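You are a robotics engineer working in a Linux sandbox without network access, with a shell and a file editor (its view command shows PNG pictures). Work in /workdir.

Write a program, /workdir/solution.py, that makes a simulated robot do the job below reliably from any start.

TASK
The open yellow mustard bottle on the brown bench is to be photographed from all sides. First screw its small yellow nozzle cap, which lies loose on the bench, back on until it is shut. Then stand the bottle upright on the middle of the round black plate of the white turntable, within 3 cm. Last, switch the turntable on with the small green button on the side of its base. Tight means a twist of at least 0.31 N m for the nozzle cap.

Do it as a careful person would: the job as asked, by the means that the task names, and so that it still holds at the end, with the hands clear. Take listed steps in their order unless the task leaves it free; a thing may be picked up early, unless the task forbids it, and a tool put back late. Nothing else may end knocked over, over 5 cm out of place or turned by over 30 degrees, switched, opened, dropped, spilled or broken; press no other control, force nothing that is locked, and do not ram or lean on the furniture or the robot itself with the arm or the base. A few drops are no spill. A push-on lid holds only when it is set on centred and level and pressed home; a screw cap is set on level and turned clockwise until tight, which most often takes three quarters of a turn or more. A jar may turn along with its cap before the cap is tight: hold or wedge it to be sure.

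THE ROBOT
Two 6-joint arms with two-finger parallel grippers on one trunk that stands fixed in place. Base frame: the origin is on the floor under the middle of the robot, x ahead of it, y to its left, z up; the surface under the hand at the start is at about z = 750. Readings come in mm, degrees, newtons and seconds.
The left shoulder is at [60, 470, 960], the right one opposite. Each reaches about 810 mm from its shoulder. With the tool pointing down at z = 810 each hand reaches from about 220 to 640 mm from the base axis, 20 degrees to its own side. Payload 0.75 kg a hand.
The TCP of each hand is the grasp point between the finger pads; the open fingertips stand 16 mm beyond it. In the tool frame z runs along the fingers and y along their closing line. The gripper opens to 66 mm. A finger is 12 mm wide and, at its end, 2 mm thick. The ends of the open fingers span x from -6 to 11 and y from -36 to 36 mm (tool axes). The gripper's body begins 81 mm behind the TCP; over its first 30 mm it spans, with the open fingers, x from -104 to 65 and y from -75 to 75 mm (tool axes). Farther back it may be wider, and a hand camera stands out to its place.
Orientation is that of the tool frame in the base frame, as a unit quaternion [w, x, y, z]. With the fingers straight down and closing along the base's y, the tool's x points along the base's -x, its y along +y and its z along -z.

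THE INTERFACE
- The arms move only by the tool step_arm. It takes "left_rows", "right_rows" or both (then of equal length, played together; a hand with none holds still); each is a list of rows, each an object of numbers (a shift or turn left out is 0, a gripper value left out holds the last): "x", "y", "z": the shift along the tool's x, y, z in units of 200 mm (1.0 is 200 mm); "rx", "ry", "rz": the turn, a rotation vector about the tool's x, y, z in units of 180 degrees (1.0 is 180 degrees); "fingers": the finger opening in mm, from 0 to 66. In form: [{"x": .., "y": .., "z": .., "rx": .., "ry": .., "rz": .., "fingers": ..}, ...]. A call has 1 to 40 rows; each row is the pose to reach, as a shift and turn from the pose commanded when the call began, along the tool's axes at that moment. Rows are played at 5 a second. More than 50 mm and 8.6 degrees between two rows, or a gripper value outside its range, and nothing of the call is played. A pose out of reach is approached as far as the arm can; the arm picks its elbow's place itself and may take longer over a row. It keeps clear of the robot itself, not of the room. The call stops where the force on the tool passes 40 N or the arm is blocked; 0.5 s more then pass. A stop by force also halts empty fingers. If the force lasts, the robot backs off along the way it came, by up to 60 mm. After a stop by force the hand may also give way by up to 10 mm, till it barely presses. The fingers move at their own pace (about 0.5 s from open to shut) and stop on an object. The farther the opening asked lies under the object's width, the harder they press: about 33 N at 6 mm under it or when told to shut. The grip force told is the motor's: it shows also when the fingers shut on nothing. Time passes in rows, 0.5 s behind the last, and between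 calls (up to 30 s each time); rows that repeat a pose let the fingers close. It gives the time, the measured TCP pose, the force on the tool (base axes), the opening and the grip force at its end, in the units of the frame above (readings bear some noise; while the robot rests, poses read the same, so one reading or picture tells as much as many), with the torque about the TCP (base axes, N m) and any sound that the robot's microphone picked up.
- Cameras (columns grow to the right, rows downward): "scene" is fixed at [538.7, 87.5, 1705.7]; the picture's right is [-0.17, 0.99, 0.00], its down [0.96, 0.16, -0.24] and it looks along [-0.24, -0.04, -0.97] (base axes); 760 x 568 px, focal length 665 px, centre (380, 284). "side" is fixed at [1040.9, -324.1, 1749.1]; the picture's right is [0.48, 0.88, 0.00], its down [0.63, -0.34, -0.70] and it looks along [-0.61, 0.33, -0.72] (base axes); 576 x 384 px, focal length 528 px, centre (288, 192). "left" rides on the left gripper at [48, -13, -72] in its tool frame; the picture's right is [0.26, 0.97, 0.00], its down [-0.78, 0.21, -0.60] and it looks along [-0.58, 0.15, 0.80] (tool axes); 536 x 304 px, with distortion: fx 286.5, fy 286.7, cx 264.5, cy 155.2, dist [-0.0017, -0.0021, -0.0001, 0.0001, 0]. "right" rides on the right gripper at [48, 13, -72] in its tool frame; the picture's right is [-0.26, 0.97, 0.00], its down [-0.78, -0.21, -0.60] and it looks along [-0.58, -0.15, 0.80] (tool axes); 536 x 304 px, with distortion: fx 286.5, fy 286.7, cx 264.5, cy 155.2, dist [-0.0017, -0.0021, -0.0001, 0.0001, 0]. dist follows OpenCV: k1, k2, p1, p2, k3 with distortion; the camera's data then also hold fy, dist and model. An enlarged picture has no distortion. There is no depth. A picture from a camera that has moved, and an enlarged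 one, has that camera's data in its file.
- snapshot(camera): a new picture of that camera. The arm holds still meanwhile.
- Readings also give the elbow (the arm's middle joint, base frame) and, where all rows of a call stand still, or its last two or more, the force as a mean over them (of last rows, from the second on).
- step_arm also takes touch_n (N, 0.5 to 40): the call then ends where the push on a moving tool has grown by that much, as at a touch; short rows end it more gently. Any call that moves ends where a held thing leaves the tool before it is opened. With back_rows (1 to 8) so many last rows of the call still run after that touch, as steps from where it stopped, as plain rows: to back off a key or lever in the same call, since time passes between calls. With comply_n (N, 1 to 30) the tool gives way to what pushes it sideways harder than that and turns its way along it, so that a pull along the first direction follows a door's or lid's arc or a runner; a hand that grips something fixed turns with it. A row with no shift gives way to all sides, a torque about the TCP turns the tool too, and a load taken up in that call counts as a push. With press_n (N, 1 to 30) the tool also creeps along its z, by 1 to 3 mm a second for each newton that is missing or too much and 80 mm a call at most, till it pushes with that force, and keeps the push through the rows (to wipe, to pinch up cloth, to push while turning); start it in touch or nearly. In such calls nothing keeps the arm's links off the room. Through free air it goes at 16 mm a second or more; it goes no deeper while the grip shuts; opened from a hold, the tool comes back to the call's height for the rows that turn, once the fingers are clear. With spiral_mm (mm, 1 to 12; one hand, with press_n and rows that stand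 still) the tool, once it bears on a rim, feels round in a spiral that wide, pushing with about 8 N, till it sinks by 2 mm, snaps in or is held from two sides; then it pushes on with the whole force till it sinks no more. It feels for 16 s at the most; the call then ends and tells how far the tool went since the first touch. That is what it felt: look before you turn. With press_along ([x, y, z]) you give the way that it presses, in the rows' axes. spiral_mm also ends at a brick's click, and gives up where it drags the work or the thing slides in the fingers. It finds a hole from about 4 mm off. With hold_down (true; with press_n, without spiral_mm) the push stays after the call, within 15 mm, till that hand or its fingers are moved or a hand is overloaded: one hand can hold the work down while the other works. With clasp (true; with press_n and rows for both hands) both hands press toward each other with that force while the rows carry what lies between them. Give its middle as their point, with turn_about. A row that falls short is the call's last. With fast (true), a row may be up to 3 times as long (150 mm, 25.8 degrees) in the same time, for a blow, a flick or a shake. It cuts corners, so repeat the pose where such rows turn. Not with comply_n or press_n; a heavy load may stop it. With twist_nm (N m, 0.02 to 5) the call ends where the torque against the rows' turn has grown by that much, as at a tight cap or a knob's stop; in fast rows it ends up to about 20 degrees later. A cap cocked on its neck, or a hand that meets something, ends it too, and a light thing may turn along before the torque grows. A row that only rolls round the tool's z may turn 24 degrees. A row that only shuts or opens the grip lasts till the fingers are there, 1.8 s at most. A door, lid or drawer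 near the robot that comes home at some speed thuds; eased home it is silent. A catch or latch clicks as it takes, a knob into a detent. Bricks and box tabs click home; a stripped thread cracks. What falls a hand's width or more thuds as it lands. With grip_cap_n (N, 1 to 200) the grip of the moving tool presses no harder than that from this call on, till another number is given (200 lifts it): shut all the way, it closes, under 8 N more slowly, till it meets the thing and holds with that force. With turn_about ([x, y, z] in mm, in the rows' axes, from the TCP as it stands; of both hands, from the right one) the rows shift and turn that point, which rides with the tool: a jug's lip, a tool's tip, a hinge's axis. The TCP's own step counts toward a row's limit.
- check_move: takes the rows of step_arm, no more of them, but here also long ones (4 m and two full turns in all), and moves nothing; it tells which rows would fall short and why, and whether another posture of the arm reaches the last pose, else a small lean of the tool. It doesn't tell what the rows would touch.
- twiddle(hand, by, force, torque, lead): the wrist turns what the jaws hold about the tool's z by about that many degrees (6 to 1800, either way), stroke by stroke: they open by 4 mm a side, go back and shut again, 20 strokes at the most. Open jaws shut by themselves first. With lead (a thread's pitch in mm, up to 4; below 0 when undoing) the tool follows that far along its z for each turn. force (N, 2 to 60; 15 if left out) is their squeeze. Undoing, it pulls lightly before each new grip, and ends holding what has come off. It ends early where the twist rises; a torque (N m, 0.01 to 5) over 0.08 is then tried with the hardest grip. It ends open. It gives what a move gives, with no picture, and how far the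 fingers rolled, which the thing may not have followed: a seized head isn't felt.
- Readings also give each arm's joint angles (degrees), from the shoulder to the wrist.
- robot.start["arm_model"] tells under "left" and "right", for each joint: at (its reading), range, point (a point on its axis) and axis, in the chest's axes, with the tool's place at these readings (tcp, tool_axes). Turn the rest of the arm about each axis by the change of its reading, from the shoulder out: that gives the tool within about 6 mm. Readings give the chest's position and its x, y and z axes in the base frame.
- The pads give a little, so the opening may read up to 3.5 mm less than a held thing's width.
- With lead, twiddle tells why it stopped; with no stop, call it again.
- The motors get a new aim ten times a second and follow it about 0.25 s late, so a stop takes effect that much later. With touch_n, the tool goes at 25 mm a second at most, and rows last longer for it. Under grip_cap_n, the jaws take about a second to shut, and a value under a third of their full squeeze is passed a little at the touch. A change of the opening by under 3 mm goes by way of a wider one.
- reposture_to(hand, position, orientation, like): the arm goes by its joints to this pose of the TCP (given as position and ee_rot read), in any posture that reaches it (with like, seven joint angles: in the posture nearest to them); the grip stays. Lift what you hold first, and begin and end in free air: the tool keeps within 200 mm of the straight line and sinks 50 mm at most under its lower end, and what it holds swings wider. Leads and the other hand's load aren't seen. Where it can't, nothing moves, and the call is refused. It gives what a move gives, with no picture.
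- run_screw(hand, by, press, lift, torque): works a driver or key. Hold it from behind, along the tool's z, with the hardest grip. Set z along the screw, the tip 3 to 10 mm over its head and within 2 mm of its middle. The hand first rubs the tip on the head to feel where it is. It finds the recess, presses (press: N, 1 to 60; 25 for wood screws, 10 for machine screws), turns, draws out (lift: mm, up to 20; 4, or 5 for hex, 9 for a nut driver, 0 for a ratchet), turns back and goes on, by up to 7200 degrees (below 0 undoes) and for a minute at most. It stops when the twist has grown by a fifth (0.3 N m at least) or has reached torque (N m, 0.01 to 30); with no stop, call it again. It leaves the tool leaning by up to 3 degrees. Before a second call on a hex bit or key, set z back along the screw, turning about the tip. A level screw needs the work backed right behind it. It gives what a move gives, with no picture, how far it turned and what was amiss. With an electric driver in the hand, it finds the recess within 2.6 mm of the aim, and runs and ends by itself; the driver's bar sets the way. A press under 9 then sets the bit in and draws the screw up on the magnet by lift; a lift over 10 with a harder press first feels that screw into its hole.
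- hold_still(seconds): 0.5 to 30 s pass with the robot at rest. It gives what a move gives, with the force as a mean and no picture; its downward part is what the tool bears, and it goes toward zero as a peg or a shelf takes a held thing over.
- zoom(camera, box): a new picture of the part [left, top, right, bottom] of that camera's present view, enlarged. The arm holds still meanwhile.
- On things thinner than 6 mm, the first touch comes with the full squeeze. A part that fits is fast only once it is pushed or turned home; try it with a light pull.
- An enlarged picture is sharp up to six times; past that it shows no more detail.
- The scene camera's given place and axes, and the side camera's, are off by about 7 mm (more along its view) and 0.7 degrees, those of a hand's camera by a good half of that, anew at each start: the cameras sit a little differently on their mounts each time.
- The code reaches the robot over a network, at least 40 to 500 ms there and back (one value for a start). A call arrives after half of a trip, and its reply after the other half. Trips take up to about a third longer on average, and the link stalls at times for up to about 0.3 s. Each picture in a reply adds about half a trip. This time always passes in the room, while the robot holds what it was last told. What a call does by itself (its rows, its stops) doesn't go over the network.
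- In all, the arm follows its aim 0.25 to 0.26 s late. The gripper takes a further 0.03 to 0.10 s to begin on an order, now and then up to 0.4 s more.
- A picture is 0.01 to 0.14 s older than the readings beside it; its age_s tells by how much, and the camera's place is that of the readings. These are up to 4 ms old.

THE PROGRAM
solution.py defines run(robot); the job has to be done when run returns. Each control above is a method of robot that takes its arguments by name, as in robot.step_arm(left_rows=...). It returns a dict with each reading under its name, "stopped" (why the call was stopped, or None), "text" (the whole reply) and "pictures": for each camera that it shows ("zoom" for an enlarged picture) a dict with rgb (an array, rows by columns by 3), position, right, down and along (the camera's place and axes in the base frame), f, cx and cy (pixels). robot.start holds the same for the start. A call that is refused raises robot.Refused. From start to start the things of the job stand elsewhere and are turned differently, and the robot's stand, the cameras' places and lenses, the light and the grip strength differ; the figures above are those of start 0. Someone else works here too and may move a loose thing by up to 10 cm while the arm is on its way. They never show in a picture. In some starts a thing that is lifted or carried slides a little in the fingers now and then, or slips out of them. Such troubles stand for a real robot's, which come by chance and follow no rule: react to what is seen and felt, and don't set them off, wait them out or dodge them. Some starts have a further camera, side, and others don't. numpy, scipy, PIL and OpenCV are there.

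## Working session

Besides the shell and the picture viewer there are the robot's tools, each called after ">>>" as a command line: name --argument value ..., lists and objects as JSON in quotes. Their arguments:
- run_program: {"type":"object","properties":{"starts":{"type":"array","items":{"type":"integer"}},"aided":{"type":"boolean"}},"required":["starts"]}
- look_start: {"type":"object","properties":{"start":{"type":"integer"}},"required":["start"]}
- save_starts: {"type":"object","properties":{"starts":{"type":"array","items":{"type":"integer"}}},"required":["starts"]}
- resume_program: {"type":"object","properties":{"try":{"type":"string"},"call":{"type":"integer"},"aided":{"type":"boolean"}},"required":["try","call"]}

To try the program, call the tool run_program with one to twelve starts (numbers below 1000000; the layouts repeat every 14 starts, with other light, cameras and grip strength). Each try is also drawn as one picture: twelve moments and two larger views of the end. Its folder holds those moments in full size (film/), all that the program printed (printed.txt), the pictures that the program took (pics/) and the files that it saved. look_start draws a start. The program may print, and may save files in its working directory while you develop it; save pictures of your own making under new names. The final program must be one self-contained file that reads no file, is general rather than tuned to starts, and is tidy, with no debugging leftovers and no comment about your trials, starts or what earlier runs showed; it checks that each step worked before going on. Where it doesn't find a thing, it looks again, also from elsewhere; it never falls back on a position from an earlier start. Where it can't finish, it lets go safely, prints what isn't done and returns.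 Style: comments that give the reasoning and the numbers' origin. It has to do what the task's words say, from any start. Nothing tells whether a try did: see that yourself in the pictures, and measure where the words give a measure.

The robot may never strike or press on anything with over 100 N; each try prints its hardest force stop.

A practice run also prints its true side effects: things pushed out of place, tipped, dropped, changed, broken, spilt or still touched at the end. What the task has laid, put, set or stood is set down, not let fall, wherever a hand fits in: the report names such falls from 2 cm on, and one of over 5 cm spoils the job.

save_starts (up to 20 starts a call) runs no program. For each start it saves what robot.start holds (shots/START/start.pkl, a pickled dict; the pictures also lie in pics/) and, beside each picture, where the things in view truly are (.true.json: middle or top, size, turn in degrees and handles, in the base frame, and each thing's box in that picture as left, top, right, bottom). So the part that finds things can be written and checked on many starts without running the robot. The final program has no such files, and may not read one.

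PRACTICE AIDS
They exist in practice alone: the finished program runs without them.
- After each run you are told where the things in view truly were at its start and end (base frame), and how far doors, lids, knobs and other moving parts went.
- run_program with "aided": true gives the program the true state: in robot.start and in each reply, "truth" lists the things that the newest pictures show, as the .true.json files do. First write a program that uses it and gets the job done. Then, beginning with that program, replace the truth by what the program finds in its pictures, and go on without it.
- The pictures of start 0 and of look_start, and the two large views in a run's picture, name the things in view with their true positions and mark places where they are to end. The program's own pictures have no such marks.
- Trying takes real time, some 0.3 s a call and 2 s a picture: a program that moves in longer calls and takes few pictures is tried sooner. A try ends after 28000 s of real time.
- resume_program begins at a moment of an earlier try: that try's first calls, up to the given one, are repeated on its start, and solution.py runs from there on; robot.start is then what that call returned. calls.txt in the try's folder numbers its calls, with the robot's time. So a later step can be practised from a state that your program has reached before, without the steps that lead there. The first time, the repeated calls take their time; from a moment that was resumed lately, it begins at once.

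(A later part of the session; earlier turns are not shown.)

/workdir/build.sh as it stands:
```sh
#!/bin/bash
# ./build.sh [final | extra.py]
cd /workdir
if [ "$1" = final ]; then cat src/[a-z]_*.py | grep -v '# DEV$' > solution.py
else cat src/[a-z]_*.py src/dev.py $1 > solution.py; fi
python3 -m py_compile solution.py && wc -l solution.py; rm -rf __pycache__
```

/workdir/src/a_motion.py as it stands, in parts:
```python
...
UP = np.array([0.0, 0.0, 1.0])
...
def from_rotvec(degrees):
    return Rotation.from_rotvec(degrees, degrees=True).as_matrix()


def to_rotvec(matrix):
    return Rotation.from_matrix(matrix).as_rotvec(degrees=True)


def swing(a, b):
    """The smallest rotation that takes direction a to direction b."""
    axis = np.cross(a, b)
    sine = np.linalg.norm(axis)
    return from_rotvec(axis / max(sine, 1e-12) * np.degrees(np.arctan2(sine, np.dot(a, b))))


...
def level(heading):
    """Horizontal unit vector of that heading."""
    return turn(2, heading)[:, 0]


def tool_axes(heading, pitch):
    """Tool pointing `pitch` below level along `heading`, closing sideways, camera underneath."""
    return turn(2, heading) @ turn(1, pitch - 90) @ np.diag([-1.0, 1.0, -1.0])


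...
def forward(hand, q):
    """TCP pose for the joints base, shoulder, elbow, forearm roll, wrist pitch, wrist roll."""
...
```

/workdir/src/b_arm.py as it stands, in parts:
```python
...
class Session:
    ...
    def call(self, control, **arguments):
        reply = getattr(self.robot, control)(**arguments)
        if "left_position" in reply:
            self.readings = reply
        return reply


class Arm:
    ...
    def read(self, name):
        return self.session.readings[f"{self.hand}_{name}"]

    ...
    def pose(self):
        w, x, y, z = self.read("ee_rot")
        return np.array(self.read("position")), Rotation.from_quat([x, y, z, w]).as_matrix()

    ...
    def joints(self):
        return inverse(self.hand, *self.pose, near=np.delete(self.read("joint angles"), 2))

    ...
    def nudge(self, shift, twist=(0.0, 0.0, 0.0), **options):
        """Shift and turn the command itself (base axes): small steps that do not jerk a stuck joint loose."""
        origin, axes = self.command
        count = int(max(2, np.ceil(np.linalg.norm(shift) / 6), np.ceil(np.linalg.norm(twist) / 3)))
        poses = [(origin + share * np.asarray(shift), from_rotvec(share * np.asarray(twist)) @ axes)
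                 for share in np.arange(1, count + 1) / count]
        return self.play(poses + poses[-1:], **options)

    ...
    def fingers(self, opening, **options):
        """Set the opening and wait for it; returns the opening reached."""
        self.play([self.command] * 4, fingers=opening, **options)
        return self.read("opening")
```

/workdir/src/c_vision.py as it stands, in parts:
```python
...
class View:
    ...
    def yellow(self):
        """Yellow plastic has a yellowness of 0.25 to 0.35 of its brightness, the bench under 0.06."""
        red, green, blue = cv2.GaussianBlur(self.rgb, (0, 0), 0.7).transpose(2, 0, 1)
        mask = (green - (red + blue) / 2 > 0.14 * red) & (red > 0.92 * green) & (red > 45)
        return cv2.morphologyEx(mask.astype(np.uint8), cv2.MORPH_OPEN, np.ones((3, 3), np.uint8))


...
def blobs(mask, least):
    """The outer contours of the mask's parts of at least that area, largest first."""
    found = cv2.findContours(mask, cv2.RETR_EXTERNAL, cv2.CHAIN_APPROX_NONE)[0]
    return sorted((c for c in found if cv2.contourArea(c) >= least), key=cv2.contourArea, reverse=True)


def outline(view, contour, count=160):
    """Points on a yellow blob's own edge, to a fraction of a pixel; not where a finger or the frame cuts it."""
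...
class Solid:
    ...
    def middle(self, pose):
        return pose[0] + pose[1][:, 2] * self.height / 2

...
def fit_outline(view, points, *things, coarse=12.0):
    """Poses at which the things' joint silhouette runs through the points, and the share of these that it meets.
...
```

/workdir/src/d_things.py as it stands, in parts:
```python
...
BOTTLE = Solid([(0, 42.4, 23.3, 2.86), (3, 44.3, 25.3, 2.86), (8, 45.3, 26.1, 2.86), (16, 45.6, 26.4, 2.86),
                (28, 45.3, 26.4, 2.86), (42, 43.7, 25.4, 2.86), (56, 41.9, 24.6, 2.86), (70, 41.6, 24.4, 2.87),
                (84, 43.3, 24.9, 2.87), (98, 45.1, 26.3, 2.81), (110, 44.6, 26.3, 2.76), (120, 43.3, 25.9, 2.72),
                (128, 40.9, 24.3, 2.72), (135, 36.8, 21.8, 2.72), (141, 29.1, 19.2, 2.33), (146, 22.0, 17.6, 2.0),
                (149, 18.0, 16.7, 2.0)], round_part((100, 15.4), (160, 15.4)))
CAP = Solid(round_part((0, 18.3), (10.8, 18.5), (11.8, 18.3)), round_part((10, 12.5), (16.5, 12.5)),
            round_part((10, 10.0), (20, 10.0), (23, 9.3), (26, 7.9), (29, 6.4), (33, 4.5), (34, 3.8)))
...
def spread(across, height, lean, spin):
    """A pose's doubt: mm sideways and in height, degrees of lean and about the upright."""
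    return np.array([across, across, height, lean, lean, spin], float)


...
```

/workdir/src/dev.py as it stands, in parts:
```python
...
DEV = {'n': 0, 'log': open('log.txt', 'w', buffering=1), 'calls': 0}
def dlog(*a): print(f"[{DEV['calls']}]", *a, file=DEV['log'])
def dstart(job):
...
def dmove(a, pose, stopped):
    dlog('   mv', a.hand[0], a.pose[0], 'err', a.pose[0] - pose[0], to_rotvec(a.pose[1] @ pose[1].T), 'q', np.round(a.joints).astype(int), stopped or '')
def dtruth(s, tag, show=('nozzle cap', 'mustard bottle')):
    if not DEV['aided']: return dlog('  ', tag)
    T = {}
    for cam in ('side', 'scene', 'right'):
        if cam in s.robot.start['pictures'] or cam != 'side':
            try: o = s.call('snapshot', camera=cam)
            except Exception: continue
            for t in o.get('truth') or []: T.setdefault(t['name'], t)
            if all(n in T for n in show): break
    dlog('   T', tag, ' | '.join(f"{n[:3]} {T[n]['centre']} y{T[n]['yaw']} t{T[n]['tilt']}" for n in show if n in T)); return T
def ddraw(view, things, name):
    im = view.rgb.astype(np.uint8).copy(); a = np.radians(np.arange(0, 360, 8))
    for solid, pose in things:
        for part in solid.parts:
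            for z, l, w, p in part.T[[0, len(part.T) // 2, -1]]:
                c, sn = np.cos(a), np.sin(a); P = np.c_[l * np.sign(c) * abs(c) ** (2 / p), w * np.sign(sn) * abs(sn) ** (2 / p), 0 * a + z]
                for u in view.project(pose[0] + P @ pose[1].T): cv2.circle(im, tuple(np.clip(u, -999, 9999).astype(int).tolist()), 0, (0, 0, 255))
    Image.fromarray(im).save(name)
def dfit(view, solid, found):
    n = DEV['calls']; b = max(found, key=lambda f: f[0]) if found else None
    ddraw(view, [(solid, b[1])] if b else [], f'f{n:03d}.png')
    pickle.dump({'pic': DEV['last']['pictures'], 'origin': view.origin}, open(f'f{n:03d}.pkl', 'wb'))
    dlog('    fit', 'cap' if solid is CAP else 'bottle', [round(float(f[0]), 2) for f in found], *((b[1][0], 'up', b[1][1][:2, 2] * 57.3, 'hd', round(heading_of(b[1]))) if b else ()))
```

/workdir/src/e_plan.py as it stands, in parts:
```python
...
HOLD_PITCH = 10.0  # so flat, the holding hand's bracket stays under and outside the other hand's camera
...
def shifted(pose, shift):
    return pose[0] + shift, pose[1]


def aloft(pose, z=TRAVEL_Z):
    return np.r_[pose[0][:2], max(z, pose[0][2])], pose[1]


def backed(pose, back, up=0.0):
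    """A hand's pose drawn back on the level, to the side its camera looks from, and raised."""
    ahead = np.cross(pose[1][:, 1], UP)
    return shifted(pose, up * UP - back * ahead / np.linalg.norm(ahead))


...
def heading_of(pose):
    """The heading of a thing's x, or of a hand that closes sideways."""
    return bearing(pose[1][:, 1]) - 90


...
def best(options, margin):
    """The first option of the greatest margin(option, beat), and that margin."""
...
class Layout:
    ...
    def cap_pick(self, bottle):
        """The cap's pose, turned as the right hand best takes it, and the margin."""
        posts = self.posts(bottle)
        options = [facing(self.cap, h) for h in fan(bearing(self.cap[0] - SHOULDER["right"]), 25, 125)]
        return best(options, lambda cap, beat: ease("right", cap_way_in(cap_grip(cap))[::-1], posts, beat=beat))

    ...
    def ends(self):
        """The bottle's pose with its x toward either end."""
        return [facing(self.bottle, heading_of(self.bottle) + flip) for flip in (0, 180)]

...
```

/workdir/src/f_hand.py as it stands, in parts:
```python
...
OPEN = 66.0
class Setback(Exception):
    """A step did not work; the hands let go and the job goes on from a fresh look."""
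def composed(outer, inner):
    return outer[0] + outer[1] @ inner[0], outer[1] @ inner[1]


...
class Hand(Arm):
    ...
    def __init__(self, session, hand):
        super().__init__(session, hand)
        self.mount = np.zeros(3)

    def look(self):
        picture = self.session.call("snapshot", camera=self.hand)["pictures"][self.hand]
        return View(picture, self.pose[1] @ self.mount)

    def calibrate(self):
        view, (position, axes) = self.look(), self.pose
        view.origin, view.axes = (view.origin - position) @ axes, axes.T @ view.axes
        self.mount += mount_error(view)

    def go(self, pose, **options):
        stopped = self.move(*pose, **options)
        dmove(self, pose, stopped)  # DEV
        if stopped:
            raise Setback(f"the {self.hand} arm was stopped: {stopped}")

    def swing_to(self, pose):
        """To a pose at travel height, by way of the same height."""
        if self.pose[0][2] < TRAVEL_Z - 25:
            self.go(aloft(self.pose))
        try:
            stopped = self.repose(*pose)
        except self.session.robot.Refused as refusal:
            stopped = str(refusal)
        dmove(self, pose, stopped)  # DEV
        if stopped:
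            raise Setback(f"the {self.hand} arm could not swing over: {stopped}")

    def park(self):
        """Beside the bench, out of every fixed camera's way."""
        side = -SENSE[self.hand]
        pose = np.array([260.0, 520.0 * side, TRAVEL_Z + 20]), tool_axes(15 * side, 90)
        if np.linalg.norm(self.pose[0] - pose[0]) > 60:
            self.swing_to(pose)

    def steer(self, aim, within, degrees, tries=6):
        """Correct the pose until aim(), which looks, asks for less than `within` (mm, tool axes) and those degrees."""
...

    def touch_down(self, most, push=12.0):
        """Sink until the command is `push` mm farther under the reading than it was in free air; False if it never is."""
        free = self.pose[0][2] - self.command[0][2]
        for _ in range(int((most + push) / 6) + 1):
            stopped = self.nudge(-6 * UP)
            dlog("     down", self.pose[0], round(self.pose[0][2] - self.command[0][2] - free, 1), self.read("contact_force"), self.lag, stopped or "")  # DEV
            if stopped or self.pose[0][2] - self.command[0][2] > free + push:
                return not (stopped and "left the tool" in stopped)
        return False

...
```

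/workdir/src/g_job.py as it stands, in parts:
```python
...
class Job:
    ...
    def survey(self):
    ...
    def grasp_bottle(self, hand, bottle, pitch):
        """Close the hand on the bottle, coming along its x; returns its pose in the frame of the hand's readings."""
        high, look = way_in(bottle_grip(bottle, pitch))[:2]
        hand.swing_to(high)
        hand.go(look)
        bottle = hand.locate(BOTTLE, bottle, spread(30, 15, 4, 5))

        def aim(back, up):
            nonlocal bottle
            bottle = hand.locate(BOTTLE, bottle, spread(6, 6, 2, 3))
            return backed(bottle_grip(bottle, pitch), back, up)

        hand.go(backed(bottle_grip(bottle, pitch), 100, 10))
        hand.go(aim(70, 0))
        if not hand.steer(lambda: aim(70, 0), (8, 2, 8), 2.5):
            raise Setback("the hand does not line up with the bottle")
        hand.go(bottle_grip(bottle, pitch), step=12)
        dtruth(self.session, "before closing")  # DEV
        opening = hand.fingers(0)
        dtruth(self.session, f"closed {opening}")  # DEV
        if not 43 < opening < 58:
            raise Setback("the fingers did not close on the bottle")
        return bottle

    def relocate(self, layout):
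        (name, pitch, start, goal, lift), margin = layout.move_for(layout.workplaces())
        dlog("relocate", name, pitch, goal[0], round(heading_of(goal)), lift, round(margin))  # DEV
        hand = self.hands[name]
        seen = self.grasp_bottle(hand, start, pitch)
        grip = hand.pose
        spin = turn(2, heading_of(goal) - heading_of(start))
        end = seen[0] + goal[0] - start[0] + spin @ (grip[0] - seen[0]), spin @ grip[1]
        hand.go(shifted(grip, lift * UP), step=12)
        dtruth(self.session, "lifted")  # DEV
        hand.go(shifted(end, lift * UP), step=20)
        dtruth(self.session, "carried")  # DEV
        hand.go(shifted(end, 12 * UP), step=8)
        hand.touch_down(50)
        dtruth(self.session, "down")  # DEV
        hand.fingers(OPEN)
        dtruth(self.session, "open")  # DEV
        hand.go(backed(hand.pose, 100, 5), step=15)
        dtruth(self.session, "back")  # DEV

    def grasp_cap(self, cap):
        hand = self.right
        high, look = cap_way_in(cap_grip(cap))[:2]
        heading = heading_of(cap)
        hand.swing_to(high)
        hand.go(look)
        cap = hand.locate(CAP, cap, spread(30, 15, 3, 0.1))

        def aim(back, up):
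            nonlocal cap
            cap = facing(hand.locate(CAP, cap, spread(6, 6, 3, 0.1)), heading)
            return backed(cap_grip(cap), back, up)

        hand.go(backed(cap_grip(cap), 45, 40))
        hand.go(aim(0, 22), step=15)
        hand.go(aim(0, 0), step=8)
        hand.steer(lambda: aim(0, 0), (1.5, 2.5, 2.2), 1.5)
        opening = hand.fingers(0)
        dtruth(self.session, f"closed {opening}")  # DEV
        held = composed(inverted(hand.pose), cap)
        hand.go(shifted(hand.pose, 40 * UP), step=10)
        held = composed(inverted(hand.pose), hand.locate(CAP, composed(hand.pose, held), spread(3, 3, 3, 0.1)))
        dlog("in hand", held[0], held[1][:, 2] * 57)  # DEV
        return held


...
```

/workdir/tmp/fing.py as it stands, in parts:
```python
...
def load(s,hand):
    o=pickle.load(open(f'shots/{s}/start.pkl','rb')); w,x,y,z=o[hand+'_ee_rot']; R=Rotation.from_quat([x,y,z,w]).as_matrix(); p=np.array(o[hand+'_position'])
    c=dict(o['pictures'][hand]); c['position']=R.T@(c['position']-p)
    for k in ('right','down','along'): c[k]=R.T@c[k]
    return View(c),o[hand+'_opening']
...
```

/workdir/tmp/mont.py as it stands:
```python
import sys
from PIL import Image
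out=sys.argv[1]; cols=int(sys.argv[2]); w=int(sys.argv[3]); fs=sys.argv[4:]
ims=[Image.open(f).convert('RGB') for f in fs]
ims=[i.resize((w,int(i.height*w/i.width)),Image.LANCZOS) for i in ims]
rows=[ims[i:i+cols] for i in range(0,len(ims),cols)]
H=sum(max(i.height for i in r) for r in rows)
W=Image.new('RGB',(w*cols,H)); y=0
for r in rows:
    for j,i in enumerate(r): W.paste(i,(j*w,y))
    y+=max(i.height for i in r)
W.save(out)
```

```bash
cd /workdir && wc -l src/*; cut -c1-210 runs/013_start7/log.txt; echo; cut -c1-210 runs/013_start2/log.txt; python3 tmp/mont.py tmp/v.png 3 536 runs/013_start7/f0*.png
```

```text
   85 src/a_motion.py
  140 src/b_arm.py
  164 src/c_vision.py
  171 src/d_things.py
   42 src/dev.py
  193 src/e_plan.py
  110 src/f_hand.py
  118 src/g_job.py
 1023 total
[1]    mv r [ 263.3 -520.  1076.8] err [ 3.3  0.  -3.2] [0.1 0.7 0.1] q [-14 -28 113   0  95   1] 
[2]    mv l [ 262.6  520.1 1076.6] err [ 2.6  0.1 -3.4] [-0.2  1.3  0.1] q [-14 -28 113   0  96   1] 
[3] mount [-3.7 -1.1  5.9]
[4] mount [-3.   0.4 -1.9]
[5] survey [375.6 -46.  750. ] -1 [ 269.9 -172.8  750. ] [453.7 161.4 797. ] 0
[5] relocate right 55 [390. -80. 750.] -239 30 32
[6]    mv r [ 248.2  -47.2 1053.1] err [-0.7 -3.4 -6.9] [-1.3  0.7 -0.1] q [ 80  15  78 -34  84  83] 
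[7]    mv r [247.7 -45.9 883.1] err [-1.2 -2.1 -2.6] [ 0.2 -0.1  0. ] q [ 80  25  98 -41  59 103] 
[8]     fit bottle [0.76, 0.76] [384.8 -29.2 762.4] up [0.2 0.1] hd 2
[9]    mv r [288.2 -30.3 876.5] err [0.7 2.4 3.4] [ 0.   0.  -0.1] q [ 75  28  93 -42  55  97] 
[10]     fit bottle [0.72, 0.65] [386.9 -33.  760.4] up [-1.  0.] hd 4
[11]    mv r [316.5 -37.  859.8] err [-1.   0.5 -1.3] [-0.2 -0.1  0.3] q [ 72  30  95 -45  50  96] 
[12]     fit bottle [0.83, 0.82] [386.9 -35.  760. ] up [-1.7  0.6] hd 4
[12]      steer [-0.3 -2.2 -0.9] [ 0.2 -0.5 -0.4]
[14]     fit bottle [0.85, 0.85] [386.9 -34.9 759.7] up [-2.   0.5] hd 4
[14]      steer [ 0.9 -0.2 -1.8] [-0.  -0.6  0.1]
[15]    mv r [387.8 -32.9 859.7] err [ 2.2  1.  -0.7] [ 0.3  0.3 -0. ] q [ 64  35  86 -44  49  87] 
[16]    T before closing noz [287.0, -180.0, 767.0] y180.0 t0 | mus [394.0, -54.0, 830.0] y-176.0 t0
[18]    T closed 54.5 noz [287.0, -180.0, 767.0] y180.0 t0 | mus [395.0, -49.0, 831.0] y-175.0 t2
[19]    mv r [386.7 -37.2 879.1] err [ -1.9  -4.5 -10.9] [-1.4  0.4 -0.3] q [ 64  33  85 -42  52  84] 
[20]    T lifted noz [287.0, -180.0, 767.0] y180.0 t0 | mus [392.0, -53.0, 850.0] y-175.0 t4
[22]    mv r [399.1 -70.6 892.5] err [ 0.5 -2.   2.5] [-0.3 -0.9  0.3] q [  37   37   75   38   72 -103] 
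[23]    T carried noz [287.0, -180.0, 767.0] y180.0 t0 | mus [405.0, -71.0, 878.0] y-50.0 t7
[24]    mv r [400.5 -69.  871.8] err [ 1.9 -0.4 -0.2] [-0.1 -0.8  0.4] q [  37   39   75   39   70 -105] 
[25]      down [400.4 -69.2 866. ] 0.2 [2.1, 0.7, 1.2] [-0.1 -0.7 -0.2  1.   0.2 -0.2] 
[26]      down [399.9 -69.5 859.3] -0.5 [2.2, 1.3, 1.5] [-0.1 -0.8 -0.3  1.   0.1 -0.2] 
[27]      down [399.6 -69.8 853.3] -0.5 [2.4, 2.4, 1.1] [-0.1 -0.7 -0.4  1.   0.1 -0.1] 
[28]      down [400.4 -68.8 848.8] 1.0 [1.5, 0.6, 3.2] [-0.1 -0.8  0.   0.9 -0.1 -0.3] 
[29]      down [399.7 -66.8 847.8] 6.0 [2.5, 1.8, 6.2] [-0.2 -0.3 -0.1  0.4 -0.1 -0.7] 
[30]      down [399.  -64.5 846.6] 10.8 [1.4, 1.8, 8.0] [-0.3  0.1  0.1 -0.  -0.3 -0.7] 
[31]      down [397.5 -61.2 844.6] 14.8 [0.6, 1.8, 12.3] [-0.6  0.4  0.1 -0.5 -0.4 -1.1] 
[32]    T down noz [287.0, -180.0, 767.0] y180.0 t0 | mus [405.0, -63.0, 831.0] y-51.0 t1
[34]    T open noz [287.0, -180.0, 767.0] y180.0 t0 | mus [406.0, -61.0, 830.0] y-52.0 t0
[35]    mv r [ 458.7 -144.1  846.8] err [0.5 3.3 6.6] [ 0.7 -0.1 -0.1] q [  26   43   73   39   74 -116] 
[36]    T back noz [287.0, -180.0, 767.0] y180.0 t0 | mus [406.0, -61.0, 830.0] y-52.0 t0
[37]    mv r [ 458.9 -146.4 1071. ] err [ 0.2 -2.3 11. ] [ 0.2 -1.4 -0.2] q [ 26  34  46  38 102 -93] 
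[38]    mv r [ 262.6 -519.  1076.8] err [ 2.6  1.  -3.2] [0.3 1.1 0.4] q [-14 -28 113   0  96   1] 
[39] survey [390.8 -51.1 750. ] -51 [ 269.9 -172.8  750. ] [453.7 161.4 797. ] 0
[39] margins 31 18 -230
[40]    mv r [ 305.5 -221.2 1055.7] err [-1.8 -3.4 -4.3] [-0.7  0.7 -0.4] q [ 45  -1  92   0  90 -84] 
[41]    mv r [ 306.8 -217.9  896.8] err [-0.5 -0.1 -1.2] [-0.3  0.3  0.2] q [ 46   7 114   0  60 -84] 
[42]     fit cap []

[1]    mv r [ 261.9 -518.9 1077.2] err [ 1.9  1.1 -2.8] [0.4 1.  0.4] q [-14 -28 113   0  96   1] 
[2]    mv l [ 262.4  520.2 1076.6] err [ 2.4  0.2 -3.4] [-0.2  1.3  0.1] q [-14 -28 113   0  96   1] 
[3] mount [ 4.1 -0.8  1.2]
[4] mount [-0.4 -3.8  3. ]
[5] survey [ 508.1 -126.2  750. ] 0 [ 397.7 -111.2  750. ] [470.5 137.1 797. ] 31
[5] relocate right 70 [290. -20. 750.] 85 70 31
[6]    mv r [ 377.6 -127.5 1053. ] err [-1.8 -2.8 -7. ] [-1.1  1.2  0. ] q [ 54  14  75 -16  81  55] 
[7]    mv r [ 379.5 -124.9  884.8] err [ 0.1 -0.2 -0.4] [-0.1 -0.1  0.3] q [ 54  21  98 -21  51  66] 
[8]     fit bottle [0.89, 0.89] [ 505.1 -142.5  736. ] up [ 3.4 -0.6] hd -5
[9]    mv r [ 414.3 -135.2  844.8] err [ 1.5 -0.8 -1.2] [ 0.1 -0.2 -0.3] q [ 49  29  93 -18  49  65] 
[10]     fit bottle [0.83, 0.83] [ 507.4 -138.4  739.2] up [ 3.9 -0.7] hd -6
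[11]    mv r [ 444.8 -132.5  840. ] err [-1.2 -0.1  0.9] [-0.1  0.  -0.1] q [ 46  33  86 -16  52  61] 
[12]     fit bottle [0.85, 0.86] [ 506.9 -134.   741. ] up [ 4. -1.] hd -6
[12]      steer [-0.8  3.8 -0.7] [-0.5  0.1 -0.1]
[14]     fit bottle [0.84, 0.85] [ 506.8 -133.7  740.9] up [ 3.8 -1. ] hd -6
[14]      steer [ 1.4  1.7 -0.8] [-0.1 -0.4 -0.3]
[15]    mv r [ 514.  -133.6  840.7] err [-0.9  2.  -0.1] [0.2 0.6 0.1] q [ 40  42  69 -13  58  52] 
[16]    T before closing noz [400.0, -100.0, 767.0] y180.0 t0 | mus [512.0, -115.0, 830.0] y177.0 t0
[18]    T closed 53.1 noz [400.0, -100.0, 767.0] y180.0 t0 | mus [512.0, -120.0, 831.0] y177.0 t3
[19]    mv r [ 514.1 -136.4  906. ] err [-0.3 -2.9 -5. ] [-0.3  0.4 -0.4] q [ 40  38  64 -12  68  50] 
[20]    T lifted noz [400.0, -100.0, 767.0] y180.0 t0 | mus [503.0, -131.0, 830.0] y178.0 t0
[21]    TEXT step_arm stopped in row 10 (right hand): the held thing left the tool; the commanded pose is now the measured one
[21]    mv r [415.8 -83.7 920.8] err [126.7 -63.8   9.8] [  1.5  -1.2 -47.2] q [49 25 83 -5 55 19] stopped in row 10 (right hand): the held thing left the tool; the commanded pose is now the measured one
```

View /workdir/tmp/v.png

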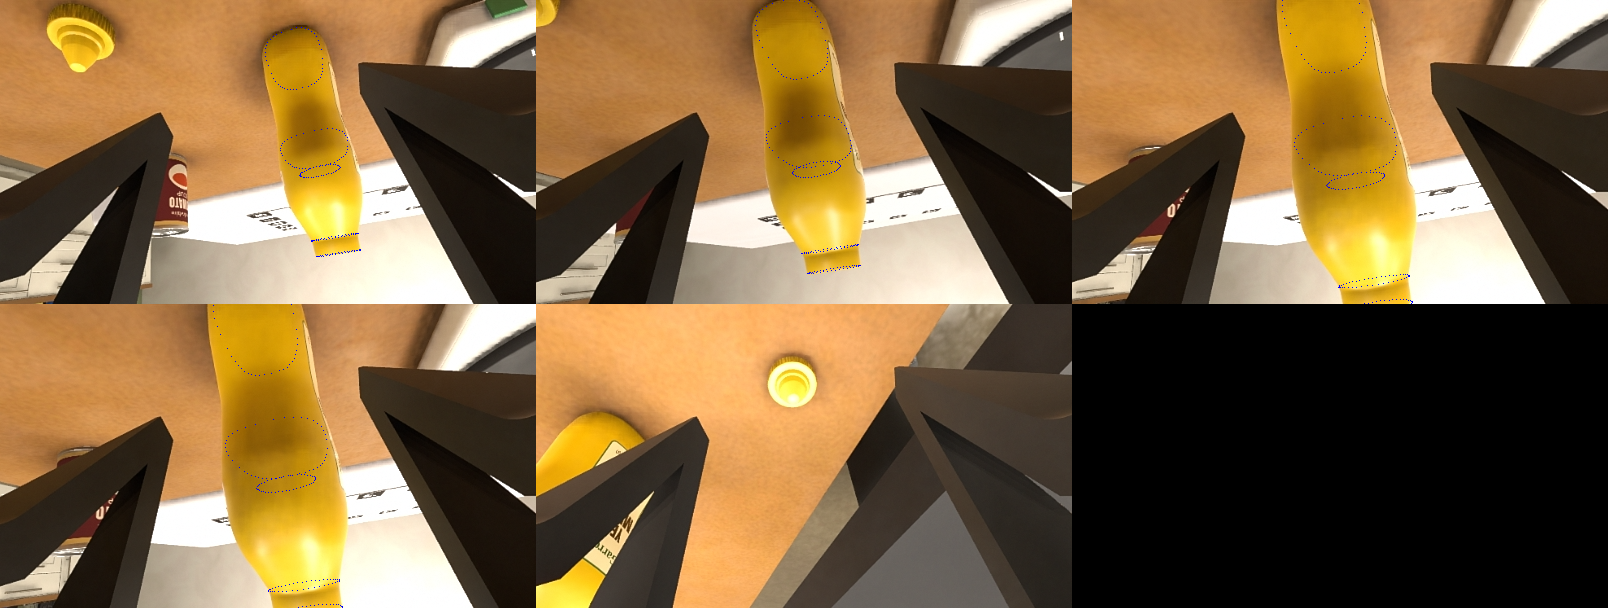

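```bash
cd /workdir && ls runs/013_start2/film runs/013_start2/pics | tr '\n' ' '; tail -8 runs/013_start2/calls.txt | cut -c1-250; python3 - <<'EOF'
import pickle,numpy as np
r=pickle.load(open('runs/013_start7/f042.pkl','rb'))['pic']['right']['rgb']
print(r[86,228:284:3].tolist()); print(r[48:108:3,256].tolist()); print(r[225,110:125:3].tolist(), r[150,60:90:5].tolist())
r=pickle.load(open('runs/013_start7/f010.pkl','rb'))['pic']['right']['rgb']
print(r[220,240:330:6].tolist(), r[120,300:330:3].tolist(), r[200,380:420:10].tolist(), r[290,380:420:10].tolist(),r[40,420:450:6].tolist())
EOF
python3 tmp/mont.py tmp/v.png 3 520 $(ls runs/013_start2/pics/*side.png | tail -3) $(ls runs/013_start2/film/* | tail -3)
```

```text
runs/013_start2/film: 00_0s.png 01_0s.png 02_5s.png 03_5s.png 04_11s.png 05_11s.png 06_18s.png 07_18s.png 08_24s.png 09_24s.png 10_24s.png 11_24s.png  runs/013_start2/pics: 000_left.json 000_left.png 000_right.json 000_right.png 000_scene.json 000_scene.png 000_side.json 000_side.png 003_left.json 003_left.png 004_right.json 004_right.png 005_scene.json 005_scene.png 009_right.json 009_right.png 011_right.json 011_right.png 013_right.json 013_right.png 015_right.json 015_right.png 018_side.json 018_side.png 020_side.json 020_side.png 022_side.json 022_side.png 14 15.4 s snapshot
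15 17.6 s step_arm
16 17.7 s snapshot
17 19.3 s step_arm
18 19.4 s snapshot
19 21.4 s step_arm
20 21.5 s snapshot
21 24.1 s step_arm
[[227, 160, 92], [207, 148, 77], [255, 255, 196], [255, 255, 207], [251, 250, 133], [250, 247, 99], [255, 255, 103], [255, 255, 105], [255, 255, 91], [254, 251, 77], [254, 247, 70], [254, 246, 68], [255, 252, 73], [255, 252, 75], [247, 239, 75], [255, 255, 162], [255, 255, 186], [247, 215, 120], [223, 157, 94]]
[[188, 126, 74], [142, 92, 37], [189, 136, 27], [227, 187, 63], [255, 255, 207], [255, 255, 200], [241, 196, 33], [255, 255, 123], [243, 202, 28], [247, 205, 21], [255, 245, 65], [254, 246, 70], [255, 249, 73], [255, 251, 77], [255, 255, 164], [255, 255, 233], [255, 255, 235], [255, 255, 197], [255, 254, 184], [241, 169, 95]]
[[64, 57, 49], [60, 53, 47], [61, 54, 47], [61, 52, 47], [57, 51, 44]] [[251, 184, 7], [220, 176, 43], [253, 227, 157], [255, 228, 156], [255, 235, 172], [93, 68, 39]]
[[147, 140, 133], [229, 180, 41], [237, 187, 37], [255, 212, 101], [253, 212, 94], [252, 205, 61], [255, 207, 57], [255, 212, 63], [255, 220, 86], [255, 238, 143], [255, 244, 154], [254, 219, 85], [255, 214, 62], [255, 208, 59], [255, 212, 85]] [[177, 127, 23], [181, 131, 32], [184, 138, 50], [214, 175, 119], [171, 121, 63], [195, 138, 79], [197, 140, 82], [199, 143, 85], [200, 142, 85], [200, 141, 84]] [[255, 255, 252], [255, 255, 252], [254, 255, 252], [255, 255, 254]] [[255, 245, 224], [254, 245, 225], [254, 248, 228], [255, 250, 230]] [[165, 139, 107], [229, 208, 183], [254, 243, 224], [254, 254, 250], [255, 255, 255]]
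```

View /workdir/tmp/v.png

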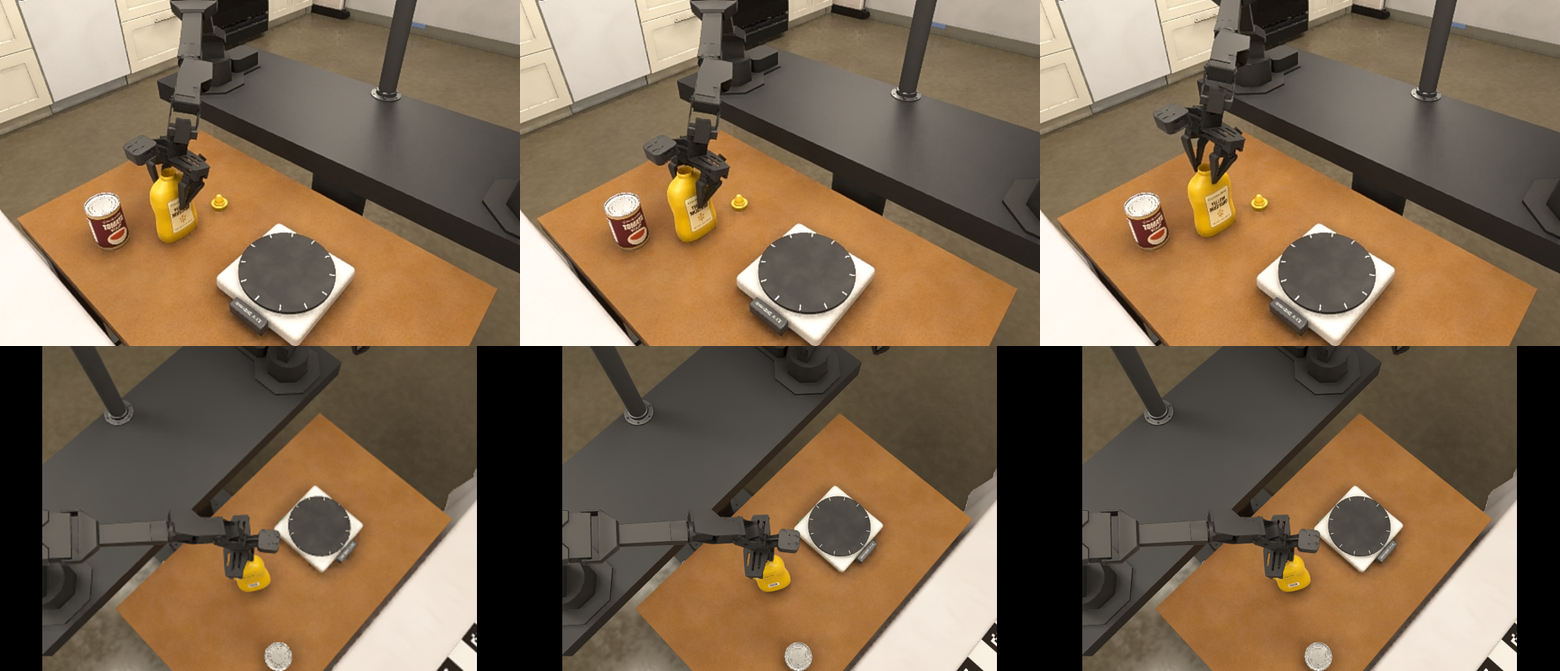

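```bash
cd /workdir && cat > tmp/e8.py <<'EOF'

def run(robot):
    job = Job(robot); dstart(job); DEV['aided']=True; R=job.right; s=job.session
    R.command=forward('right',R.joints+R.sag)
    def T():
        o=s.call('snapshot',camera='side'); t=[t for t in o['truth'] if t['name']=='mustard bottle'][0]
        dlog(o['time'],R.pose[0],R.read('opening'),R.read('finger_force'),R.read('contact_force'),t['centre'],t['tilt'])
    T()
    for k in range(8):
        R.nudge(10*UP); T()
EOF
./build.sh tmp/e8.py
```

```text
1033 solution.py
```

>>> resume_program --try "013_start2" --call 17 --aided true

```text
start 2: the program crashed; ended at 19 s after 1 calls; force stops 0; side effects: mustard bottle is still touched; picture: runs/014_start2/film.png
truly, at the start (base frame, mm): mustard bottle middle [510.0, -114.0, 830.0], turned 180.0 degrees; photo turntable top [470.0, 150.0, 797.0], turned 0.0 degrees; turntable button middle [373.0, 92.0, 769.0], slid to -0.0 (shut 0.0, open 2.0); nozzle cap middle [400.0, -100.0, 767.0], turned 180.0 degrees; turntable plate middle [470.0, 150.0, 793.0], turned to -0.0 degrees (shut 0.0, open 90.0); photo turntable middle [470.0, 150.0, 768.0], turned -90.0 degrees; soup can middle [620.0, -200.0, 801.0], turned 180.0 degrees; battery pack middle [576.0, 150.0, 769.0], turned -90.0 degrees
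truly, at the end (base frame, mm): mustard bottle middle [512.0, -120.0, 831.0], turned 177.0 degrees; photo turntable top [470.0, 150.0, 797.0], turned 0.0 degrees; turntable button middle [373.0, 92.0, 769.0], slid to -0.0 (shut 0.0, open 2.0); nozzle cap middle [400.0, -100.0, 767.0], turned 180.0 degrees; soup can middle [620.0, -200.0, 801.0], turned 180.0 degrees; turntable plate middle [470.0, 150.0, 793.0], turned to -0.0 degrees (shut 0.0, open 90.0); photo turntable middle [470.0, 150.0, 768.0], turned -90.0 degrees; battery pack middle [576.0, 150.0, 769.0], turned -90.0 degrees
truly, parts that move: turntable button slides from 0 (shut) to 2 (open) mm: -0 at the start, -0 to -0 on the way, -0 at the end; turntable plate turns from 0 (shut) to 90 (open) degrees: -0 at the start, -0 to -0 on the way, -0 at the end
Traceback (most recent call last):
  File "solution.py", line 1031, in run
    T()
    ~^^
  File "solution.py", line 1030, in T
    dlog(o['time'],R.pose[0],R.read('opening'),R.read('finger_force'),R.read('contact_force'),t['centre'],t['tilt'])
         ~^^^^^^^^
KeyError: 'time'
```

```bash
cd /workdir && cat runs/014*/log.txt
```

```text
(no output)
```

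```bash
cd /workdir && sed -i "s/o\['time'\]/s.readings['time']/" tmp/e8.py && ./build.sh tmp/e8.py
```

```text
1033 solution.py
```

>>> resume_program --try "013_start2" --call 17 --aided true

```text
start 2: the program ran to its end; ended at 30 s after 17 calls; force stops 0; side effects: mustard bottle is still touched; picture: runs/015_start2/film.png
truly, at the start (base frame, mm): mustard bottle middle [510.0, -114.0, 830.0], turned 180.0 degrees; photo turntable top [470.0, 150.0, 797.0], turned 0.0 degrees; turntable button middle [373.0, 92.0, 769.0], slid to -0.0 (shut 0.0, open 2.0); nozzle cap middle [400.0, -100.0, 767.0], turned 180.0 degrees; turntable plate middle [470.0, 150.0, 793.0], turned to -0.0 degrees (shut 0.0, open 90.0); photo turntable middle [470.0, 150.0, 768.0], turned -90.0 degrees; soup can middle [620.0, -200.0, 801.0], turned 180.0 degrees; battery pack middle [576.0, 150.0, 769.0], turned -90.0 degrees
truly, at the end (base frame, mm): mustard bottle middle [511.0, -127.0, 877.0], turned 176.0 degrees; photo turntable top [470.0, 150.0, 797.0], turned 0.0 degrees; turntable button middle [373.0, 92.0, 769.0], slid to -0.0 (shut 0.0, open 2.0); soup can middle [620.0, -200.0, 801.0], turned 180.0 degrees; nozzle cap middle [400.0, -100.0, 767.0], turned 180.0 degrees; turntable plate middle [470.0, 150.0, 793.0], turned to -0.0 degrees (shut 0.0, open 90.0); photo turntable middle [470.0, 150.0, 768.0], turned -90.0 degrees; battery pack middle [576.0, 150.0, 769.0], turned -90.0 degrees
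truly, parts that move: turntable button slides from 0 (shut) to 2 (open) mm: -0 at the start, -0 to -0 on the way, -0 at the end; turntable plate turns from 0 (shut) to 90 (open) degrees: -0 at the start, -0 to -0 on the way, -0 at the end
```

```bash
cd /workdir && cat runs/015*/log.txt
```

```text
[1] 19.3 [ 514.6 -133.4  841.1] 53.1 25.2 [-9.8, -7.4, 1.7] [512.0, -120.0, 831.0] 3
[3] 20.6 [ 512.8 -135.9  840.8] 53.1 24.9 [-12.3, -9.3, -4.9] [511.0, -123.0, 831.0] 2
[5] 22.0 [ 511.5 -137.7  841.7] 53.1 25.2 [-6.8, -5.0, -8.1] [510.0, -125.0, 832.0] 2
[7] 23.2 [ 510.6 -138.7  844. ] 53.1 25.3 [-4.4, -3.6, -11.3] [508.0, -127.0, 834.0] 2
[9] 24.6 [ 509.8 -139.6  847.6] 53.1 24.8 [-0.2, -0.5, -14.2] [508.0, -128.0, 837.0] 2
[11] 25.8 [ 510.6 -139.   856.6] 53.1 25.0 [0.2, 0.4, -13.9] [509.0, -128.0, 847.0] 2
[13] 27.1 [ 511.9 -137.8  866.9] 53.1 24.9 [-1.1, -0.3, -13.7] [510.0, -127.0, 857.0] 2
[15] 28.5 [ 512.3 -137.7  876.3] 53.1 25.1 [0.0, -0.3, -13.9] [510.0, -127.0, 866.0] 2
[17] 29.8 [ 512.6 -137.2  887.1] 53.1 25.3 [0.0, 0.3, -13.9] [511.0, -127.0, 877.0] 2
```

```bash
cd /workdir && cat > tmp/e8.py <<'EOF'

def run(robot):
    job = Job(robot); dstart(job); DEV['aided']=True; R=job.right; s=job.session
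    R.command=forward('right',R.joints+R.sag)
    def T():
        o=s.call('snapshot',camera='side'); t=[t for t in o['truth'] if t['name']=='mustard bottle'][0]
        dlog(s.readings['time'],R.pose[0],R.read('opening'),R.read('finger_force'),R.read('contact_force'),t['centre'],t['tilt'])
    T(); p=R.pose
    R.go(shifted(p,70*UP),step=12); T()
    for k in range(3):
        R.go(shifted(p,70*UP+[-80,60,0]),step=20); T()
        R.go(shifted(p,70*UP),step=20); T()
EOF
./build.sh tmp/e8.py
```

```text
1035 solution.py
```

>>> resume_program --try "013_start2" --call 17 --aided true

```text
start 2: the program ran to its end; ended at 34 s after 15 calls; force stops 0; side effects: mustard bottle is still touched; picture: runs/016_start2/film.png
truly, at the start (base frame, mm): mustard bottle middle [510.0, -114.0, 830.0], turned 180.0 degrees; photo turntable top [470.0, 150.0, 797.0], turned 0.0 degrees; turntable button middle [373.0, 92.0, 769.0], slid to -0.0 (shut 0.0, open 2.0); nozzle cap middle [400.0, -100.0, 767.0], turned 180.0 degrees; turntable plate middle [470.0, 150.0, 793.0], turned to -0.0 degrees (shut 0.0, open 90.0); photo turntable middle [470.0, 150.0, 768.0], turned -90.0 degrees; soup can middle [620.0, -200.0, 801.0], turned 180.0 degrees; battery pack middle [576.0, 150.0, 769.0], turned -90.0 degrees
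truly, at the end (base frame, mm): mustard bottle middle [512.0, -126.0, 899.0], turned 174.0 degrees; photo turntable top [470.0, 150.0, 797.0], turned 0.0 degrees; turntable button middle [373.0, 92.0, 769.0], slid to -0.0 (shut 0.0, open 2.0); soup can middle [620.0, -200.0, 801.0], turned 180.0 degrees; nozzle cap middle [400.0, -100.0, 767.0], turned 180.0 degrees; turntable plate middle [470.0, 150.0, 793.0], turned to -0.0 degrees (shut 0.0, open 90.0); photo turntable middle [470.0, 150.0, 768.0], turned -90.0 degrees; battery pack middle [576.0, 150.0, 769.0], turned -90.0 degrees
truly, parts that move: turntable button slides from 0 (shut) to 2 (open) mm: -0 at the start, -0 to -0 on the way, -0 at the end; turntable plate turns from 0 (shut) to 90 (open) degrees: -0 at the start, -0 to -0 on the way, -0 at the end
```

```bash
cd /workdir && cut -c1-200 runs/016*/log.txt
```

```text
[1] 19.3 [ 514.6 -133.4  841.1] 53.1 25.2 [-9.8, -7.4, 1.7] [512.0, -120.0, 831.0] 3
[2]    mv r [ 513.  -138.3  890.7] err [ -1.6  -4.9 -20.4] [-1.4  1.6 -0.2] q [ 40  39  64 -12  68  50] 
[3] 21.4 [ 513.  -138.3  890.7] 53.1 24.9 [-0.7, -1.0, -14.0] [512.0, -127.0, 881.0] 2
[4]    mv r [434.1 -74.3 908.3] err [-0.5 -0.9 -2.8] [-0.3  0.3 -0.2] q [ 51  35  68 -14  68  62] 
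[5] 23.6 [434.1 -74.3 908.3] 53.1 24.9 [15.7, 18.2, -8.1] [431.0, -61.0, 899.0] 3
[6]    mv r [ 517.7 -133.4  920.2] err [3.1 0.  9.1] [ 0.7 -0.7 -0.1] q [ 40  37  63 -12  68  49] 
[7] 25.4 [ 517.7 -133.4  920.2] 53.1 25.2 [-20.2, -15.8, -7.0] [516.0, -122.0, 911.0] 4
[8]    mv r [431.5 -75.2 902.5] err [-3.1 -1.8 -8.6] [-0.7  0.5  0.3] q [ 51  35  69 -14  68  61] 
[9] 27.5 [431.5 -75.2 902.5] 53.1 25.4 [12.2, 14.8, -8.6] [429.0, -62.0, 893.0] 3
[10]    mv r [ 516.1 -133.7  921.5] err [ 1.5 -0.3 10.4] [ 0.5 -0.6 -0.2] q [ 40  37  63 -12  69  50] 
[11] 29.6 [ 516.1 -133.7  921.5] 53.2 25.1 [-20.0, -15.2, -7.9] [514.0, -123.0, 908.0] 2
[12]    mv r [432.5 -72.3 903.8] err [-2.1  1.1 -7.3] [-0.7  0.6  0. ] q [ 51  36  68 -14  68  62] 
[13] 31.8 [432.5 -72.3 903.8] 53.2 25.0 [16.8, 19.6, -6.9] [429.0, -60.0, 891.0] 1
[14]    mv r [ 515.1 -136.8  916.8] err [ 0.5 -3.4  5.7] [ 0.2 -0.5 -0.1] q [ 40  37  64 -12  68  50] 
[15] 33.9 [ 515.1 -136.8  916.8] 53.6 25.0 [-15.4, -11.4, -5.3] [512.0, -126.0, 899.0] 3
```

```bash
cd /workdir && python3 - <<'EOF'
s=open('src/c_vision.py').read()
s=s.replace('''        mask = (green - (red + blue) / 2 > 0.14 * red) & (red > 0.92 * green) & (red > 45)
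''','''        least = np.where(green > 243, 17, 0.14 * red)  # overexposed it pales toward white
        mask = (green - (red + blue) / 2 > least) & (red > 0.92 * green) & (red > 45)
''')
open('src/c_vision.py','w').write(s)
s=open('src/f_hand.py').read()
s=s.replace("push=12.0","push=7.0")
s=s.replace('''    def swing_to(self, pose):''','''    def carry(self, pose, stretch=40.0):
        """Go in short stretches, so that a load that slides from between the fingers is not dragged along."""
        start, start_axes = self.pose
        twist = to_rotvec(pose[1] @ start_axes.T)
        count = 1 + int(max(np.linalg.norm(pose[0] - start) / stretch, np.linalg.norm(twist) / stretch * 2))
        for share in np.arange(1, count + 1) / count:
            self.go((start + share * (pose[0] - start), from_rotvec(share * twist) @ start_axes), step=12)
            if self.read("opening") < self.grip - 6:
                raise Setback(f"the {self.hand} hand's load has slipped")

    def close(self, narrowest, widest, thing):
        self.grip = self.fingers(0)
        if not narrowest < self.grip < widest:
            raise Setback(f"the {self.hand} fingers did not close on the {thing}")

    def swing_to(self, pose):''')
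s=s.replace('''        self.mount = np.zeros(3)
''','''        self.mount = np.zeros(3)
        self.grip = OPEN
''')
open('src/f_hand.py','w').write(s)
s=open('src/g_job.py').read()
s=s.replace('''        opening = hand.fingers(0)
        dtruth(self.session, f"closed {opening}")  # DEV
        if not 43 < opening < 58:
            raise Setback("the fingers did not close on the bottle")
''','''        dfit(hand.look(), BOTTLE, [(0, bottle)])  # DEV
        hand.close(43, 58, "bottle")
        dtruth(self.session, f"closed {hand.grip}")  # DEV
''')
s=s.replace("hand.go(shifted(grip, lift * UP), step=12)","hand.carry(shifted(grip, lift * UP))").replace("hand.go(shifted(end, lift * UP), step=20)","hand.carry(shifted(end, lift * UP))").replace("hand.go(shifted(end, 12 * UP), step=8)","hand.carry(shifted(end, 12 * UP))")
s=s.replace('''        opening = hand.fingers(0)
        dtruth(self.session, f"closed {opening}")  # DEV
''','''        hand.close(31, 41, "cap")
        dtruth(self.session, f"closed {hand.grip}")  # DEV
''').replace("hand.go(shifted(hand.pose, 40 * UP), step=10)","hand.carry(shifted(hand.pose, 39 * UP))")
i=s.index("\n\ndef run(robot)")
s=s[:i]+'''
    def seat_cap(self, held, bottle):
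        hand = self.right
        heading = heading_of(bottle) + 90

        def above(gap):
            up, axes = bottle[1][:, 2], tool_axes(heading, 90)
            axes = swing(axes @ held[1][:, 2], up) @ axes
            return bottle[0] + (BOTTLE.height + gap) * up - axes @ held[0], axes

        def aim(gap, doubt, coarse):
            nonlocal bottle, held
            view = hand.look()
            points = np.concatenate([outline(view, blob, 220) for blob in blobs(view.yellow(), 400)[:3]])
            (cap, bottle), share = fit_outline(view, points, (CAP, composed(hand.pose, held), spread(0.3, 0.3, 0.3, 0.1)),
                                               (BOTTLE, bottle, doubt), coarse=coarse)
            dfit2(view, [(CAP, cap), (BOTTLE, bottle)], share, points)  # DEV
            dtruth(self.session, "")  # DEV
            return above(gap)

        hand.go(backed(above(75), 25))
        aim(0, spread(25, 15, 4, 6), 20)
        hand.go(aim(40, spread(8, 8, 3, 3), 5), step=12)
        hand.go(aim(20, spread(4, 3, 1.5, 2), 4), step=8)
        hand.steer(lambda: aim(20, spread(4, 2, 1.5, 2), 4), (2, 2, 6), 1.5)
        hand.go(above(8), step=6)
        hand.steer(lambda: aim(8, spread(3, 1, 1, 1), 3), (1.2, 1.2, 5), 1.5)
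        hand.touch_down(25)
        aim(0, spread(3, 1, 1, 1), 3)


def run(robot):
    job = Job(robot)
    dstart(job)  # DEV
    job.park()
    for hand in job.hands.values():
        hand.calibrate()
        dlog("mount", hand.mount)  # DEV
    job.relocate(job.survey())
    layout = job.survey()
    cap, margin = layout.cap_pick(layout.bottle)
    bottle, margin2 = best(layout.ends(), layout.workplace)
    dlog("margins", round(margin), round(margin2), round(heading_of(cap)))  # DEV
    held = job.grasp_cap(cap)
    offset = composed(job.right.pose, held)[0] - cap[0]
    job.right.go(aloft(job.right.pose, 1000))
    job.right.go((bottle[0] + 250 * UP + 160 * level(heading_of(bottle)), tool_axes(heading_of(bottle) + 90, 90)))
    job.grasp_bottle(job.left, bottle, HOLD_PITCH)
    job.seat_cap(held, shifted(bottle, offset * (1, 1, 0)))
    R = job.right
    for k in range(7):
        R.nudge(np.zeros(3), 20 * R.command[1][:, 2])
        dlog('turn', R.pose[0], R.joints[5].round(), R.lag, R.read('wrist_torque'), R.read('opening'))
    dtruth(job.session, 'turned')
'''
open('src/g_job.py','w').write(s)
s=open('src/dev.py').read()
s=s.replace("np.round(a.joints).astype(int), stopped","np.round(a.joints).astype(int), a.read('opening'), stopped")
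s=s.replace("def ddraw(view, things, name):","def ddraw(view, things, name, points=()):").replace("    Image.fromarray(im).save(name)","    for u in points: cv2.circle(im, tuple(u.astype(int).tolist()), 0, (255, 0, 0))\n    Image.fromarray(im).save(name)")
s+='''def dfit2(view, things, share, points):
    n = DEV['calls']; ddraw(view, things, f'f{n:03d}.png', points); (_, c), (_, b) = things
    pickle.dump({'pic': DEV['last']['pictures'], 'origin': view.origin, 'poses': (c, b)}, open(f'f{n:03d}.pkl', 'wb'))
    neck = b[0] + 160 * b[1][:, 2]
    dlog('    fit2', round(float(share), 2), 'neck', neck, 'up', b[1][:2, 2] * 57.3, 'hd', round(heading_of(b)), 'cap-neck', c[0] - neck, 'capup', c[1][:2, 2] * 57.3, 'capmid-botmid', CAP.middle(c) - BOTTLE.middle(b))
'''
s=s.replace('''for n in show if n in T)); return T''','''for n in show if n in T), np.subtract(T[show[0]]['centre'], T[show[1]]['centre']) if all(n in T for n in show) else ''); return T''')
open('src/dev.py','w').write(s)
EOF
./build.sh
```

```text
1082 solution.py
```

>>> run_program --starts '[7]' --aided true

```text
start 7: the program crashed; ended at 78 s after 59 calls; force stops 0; side effects: mustard bottle/cap is still touched; picture: runs/017_start7/film.png
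truly, at the start (base frame, mm): mustard bottle middle [391.0, -55.0, 830.0], turned 180.0 degrees; photo turntable top [470.0, 150.0, 797.0], turned 0.0 degrees; turntable button middle [373.0, 92.0, 769.0], slid to -0.0 (shut 0.0, open 2.0); nozzle cap middle [287.0, -180.0, 767.0], turned 180.0 degrees; turntable plate middle [470.0, 150.0, 793.0], turned to -0.0 degrees (shut 0.0, open 90.0); soup can middle [507.0, -280.0, 801.0], turned 180.0 degrees; photo turntable middle [470.0, 150.0, 768.0], turned -90.0 degrees; battery pack middle [576.0, 150.0, 769.0], turned -90.0 degrees
truly, at the end (base frame, mm): mustard bottle middle [404.0, -58.0, 830.0], turned -55.0 degrees; photo turntable top [470.0, 150.0, 797.0], turned 0.0 degrees; turntable button middle [373.0, 92.0, 769.0], slid to -0.0 (shut 0.0, open 2.0); nozzle cap middle [481.0, -186.0, 992.0], turned 89.0 degrees; turntable plate middle [470.0, 150.0, 793.0], turned to -0.0 degrees (shut 0.0, open 90.0); photo turntable middle [470.0, 150.0, 768.0], turned -90.0 degrees; soup can middle [507.0, -280.0, 801.0], turned 180.0 degrees; battery pack middle [576.0, 150.0, 769.0], turned -90.0 degrees
truly, parts that move: turntable button slides from 0 (shut) to 2 (open) mm: -0 at the start, -0 to -0 on the way, -0 at the end; turntable plate turns from 0 (shut) to 90 (open) degrees: -0 at the start, -0 to -0 on the way, -0 at the end
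Traceback (most recent call last):
  File "solution.py", line 1028, in run
    job.grasp_bottle(job.left, bottle, HOLD_PITCH)
    ~~~~~~~~~~~~~~~~^^^^^^^^^^^^^^^^^^^^^^^^^^^^^^
  File "solution.py", line 919, in grasp_bottle
    bottle = hand.locate(BOTTLE, bottle, spread(30, 15, 4, 5))
  File "solution.py", line 879, in locate
    raise Setback(f"the {self.hand} camera does not find the {'cap' if solid is CAP else 'bottle'}")
<run_path>.Setback: the left camera does not find the bottle
```

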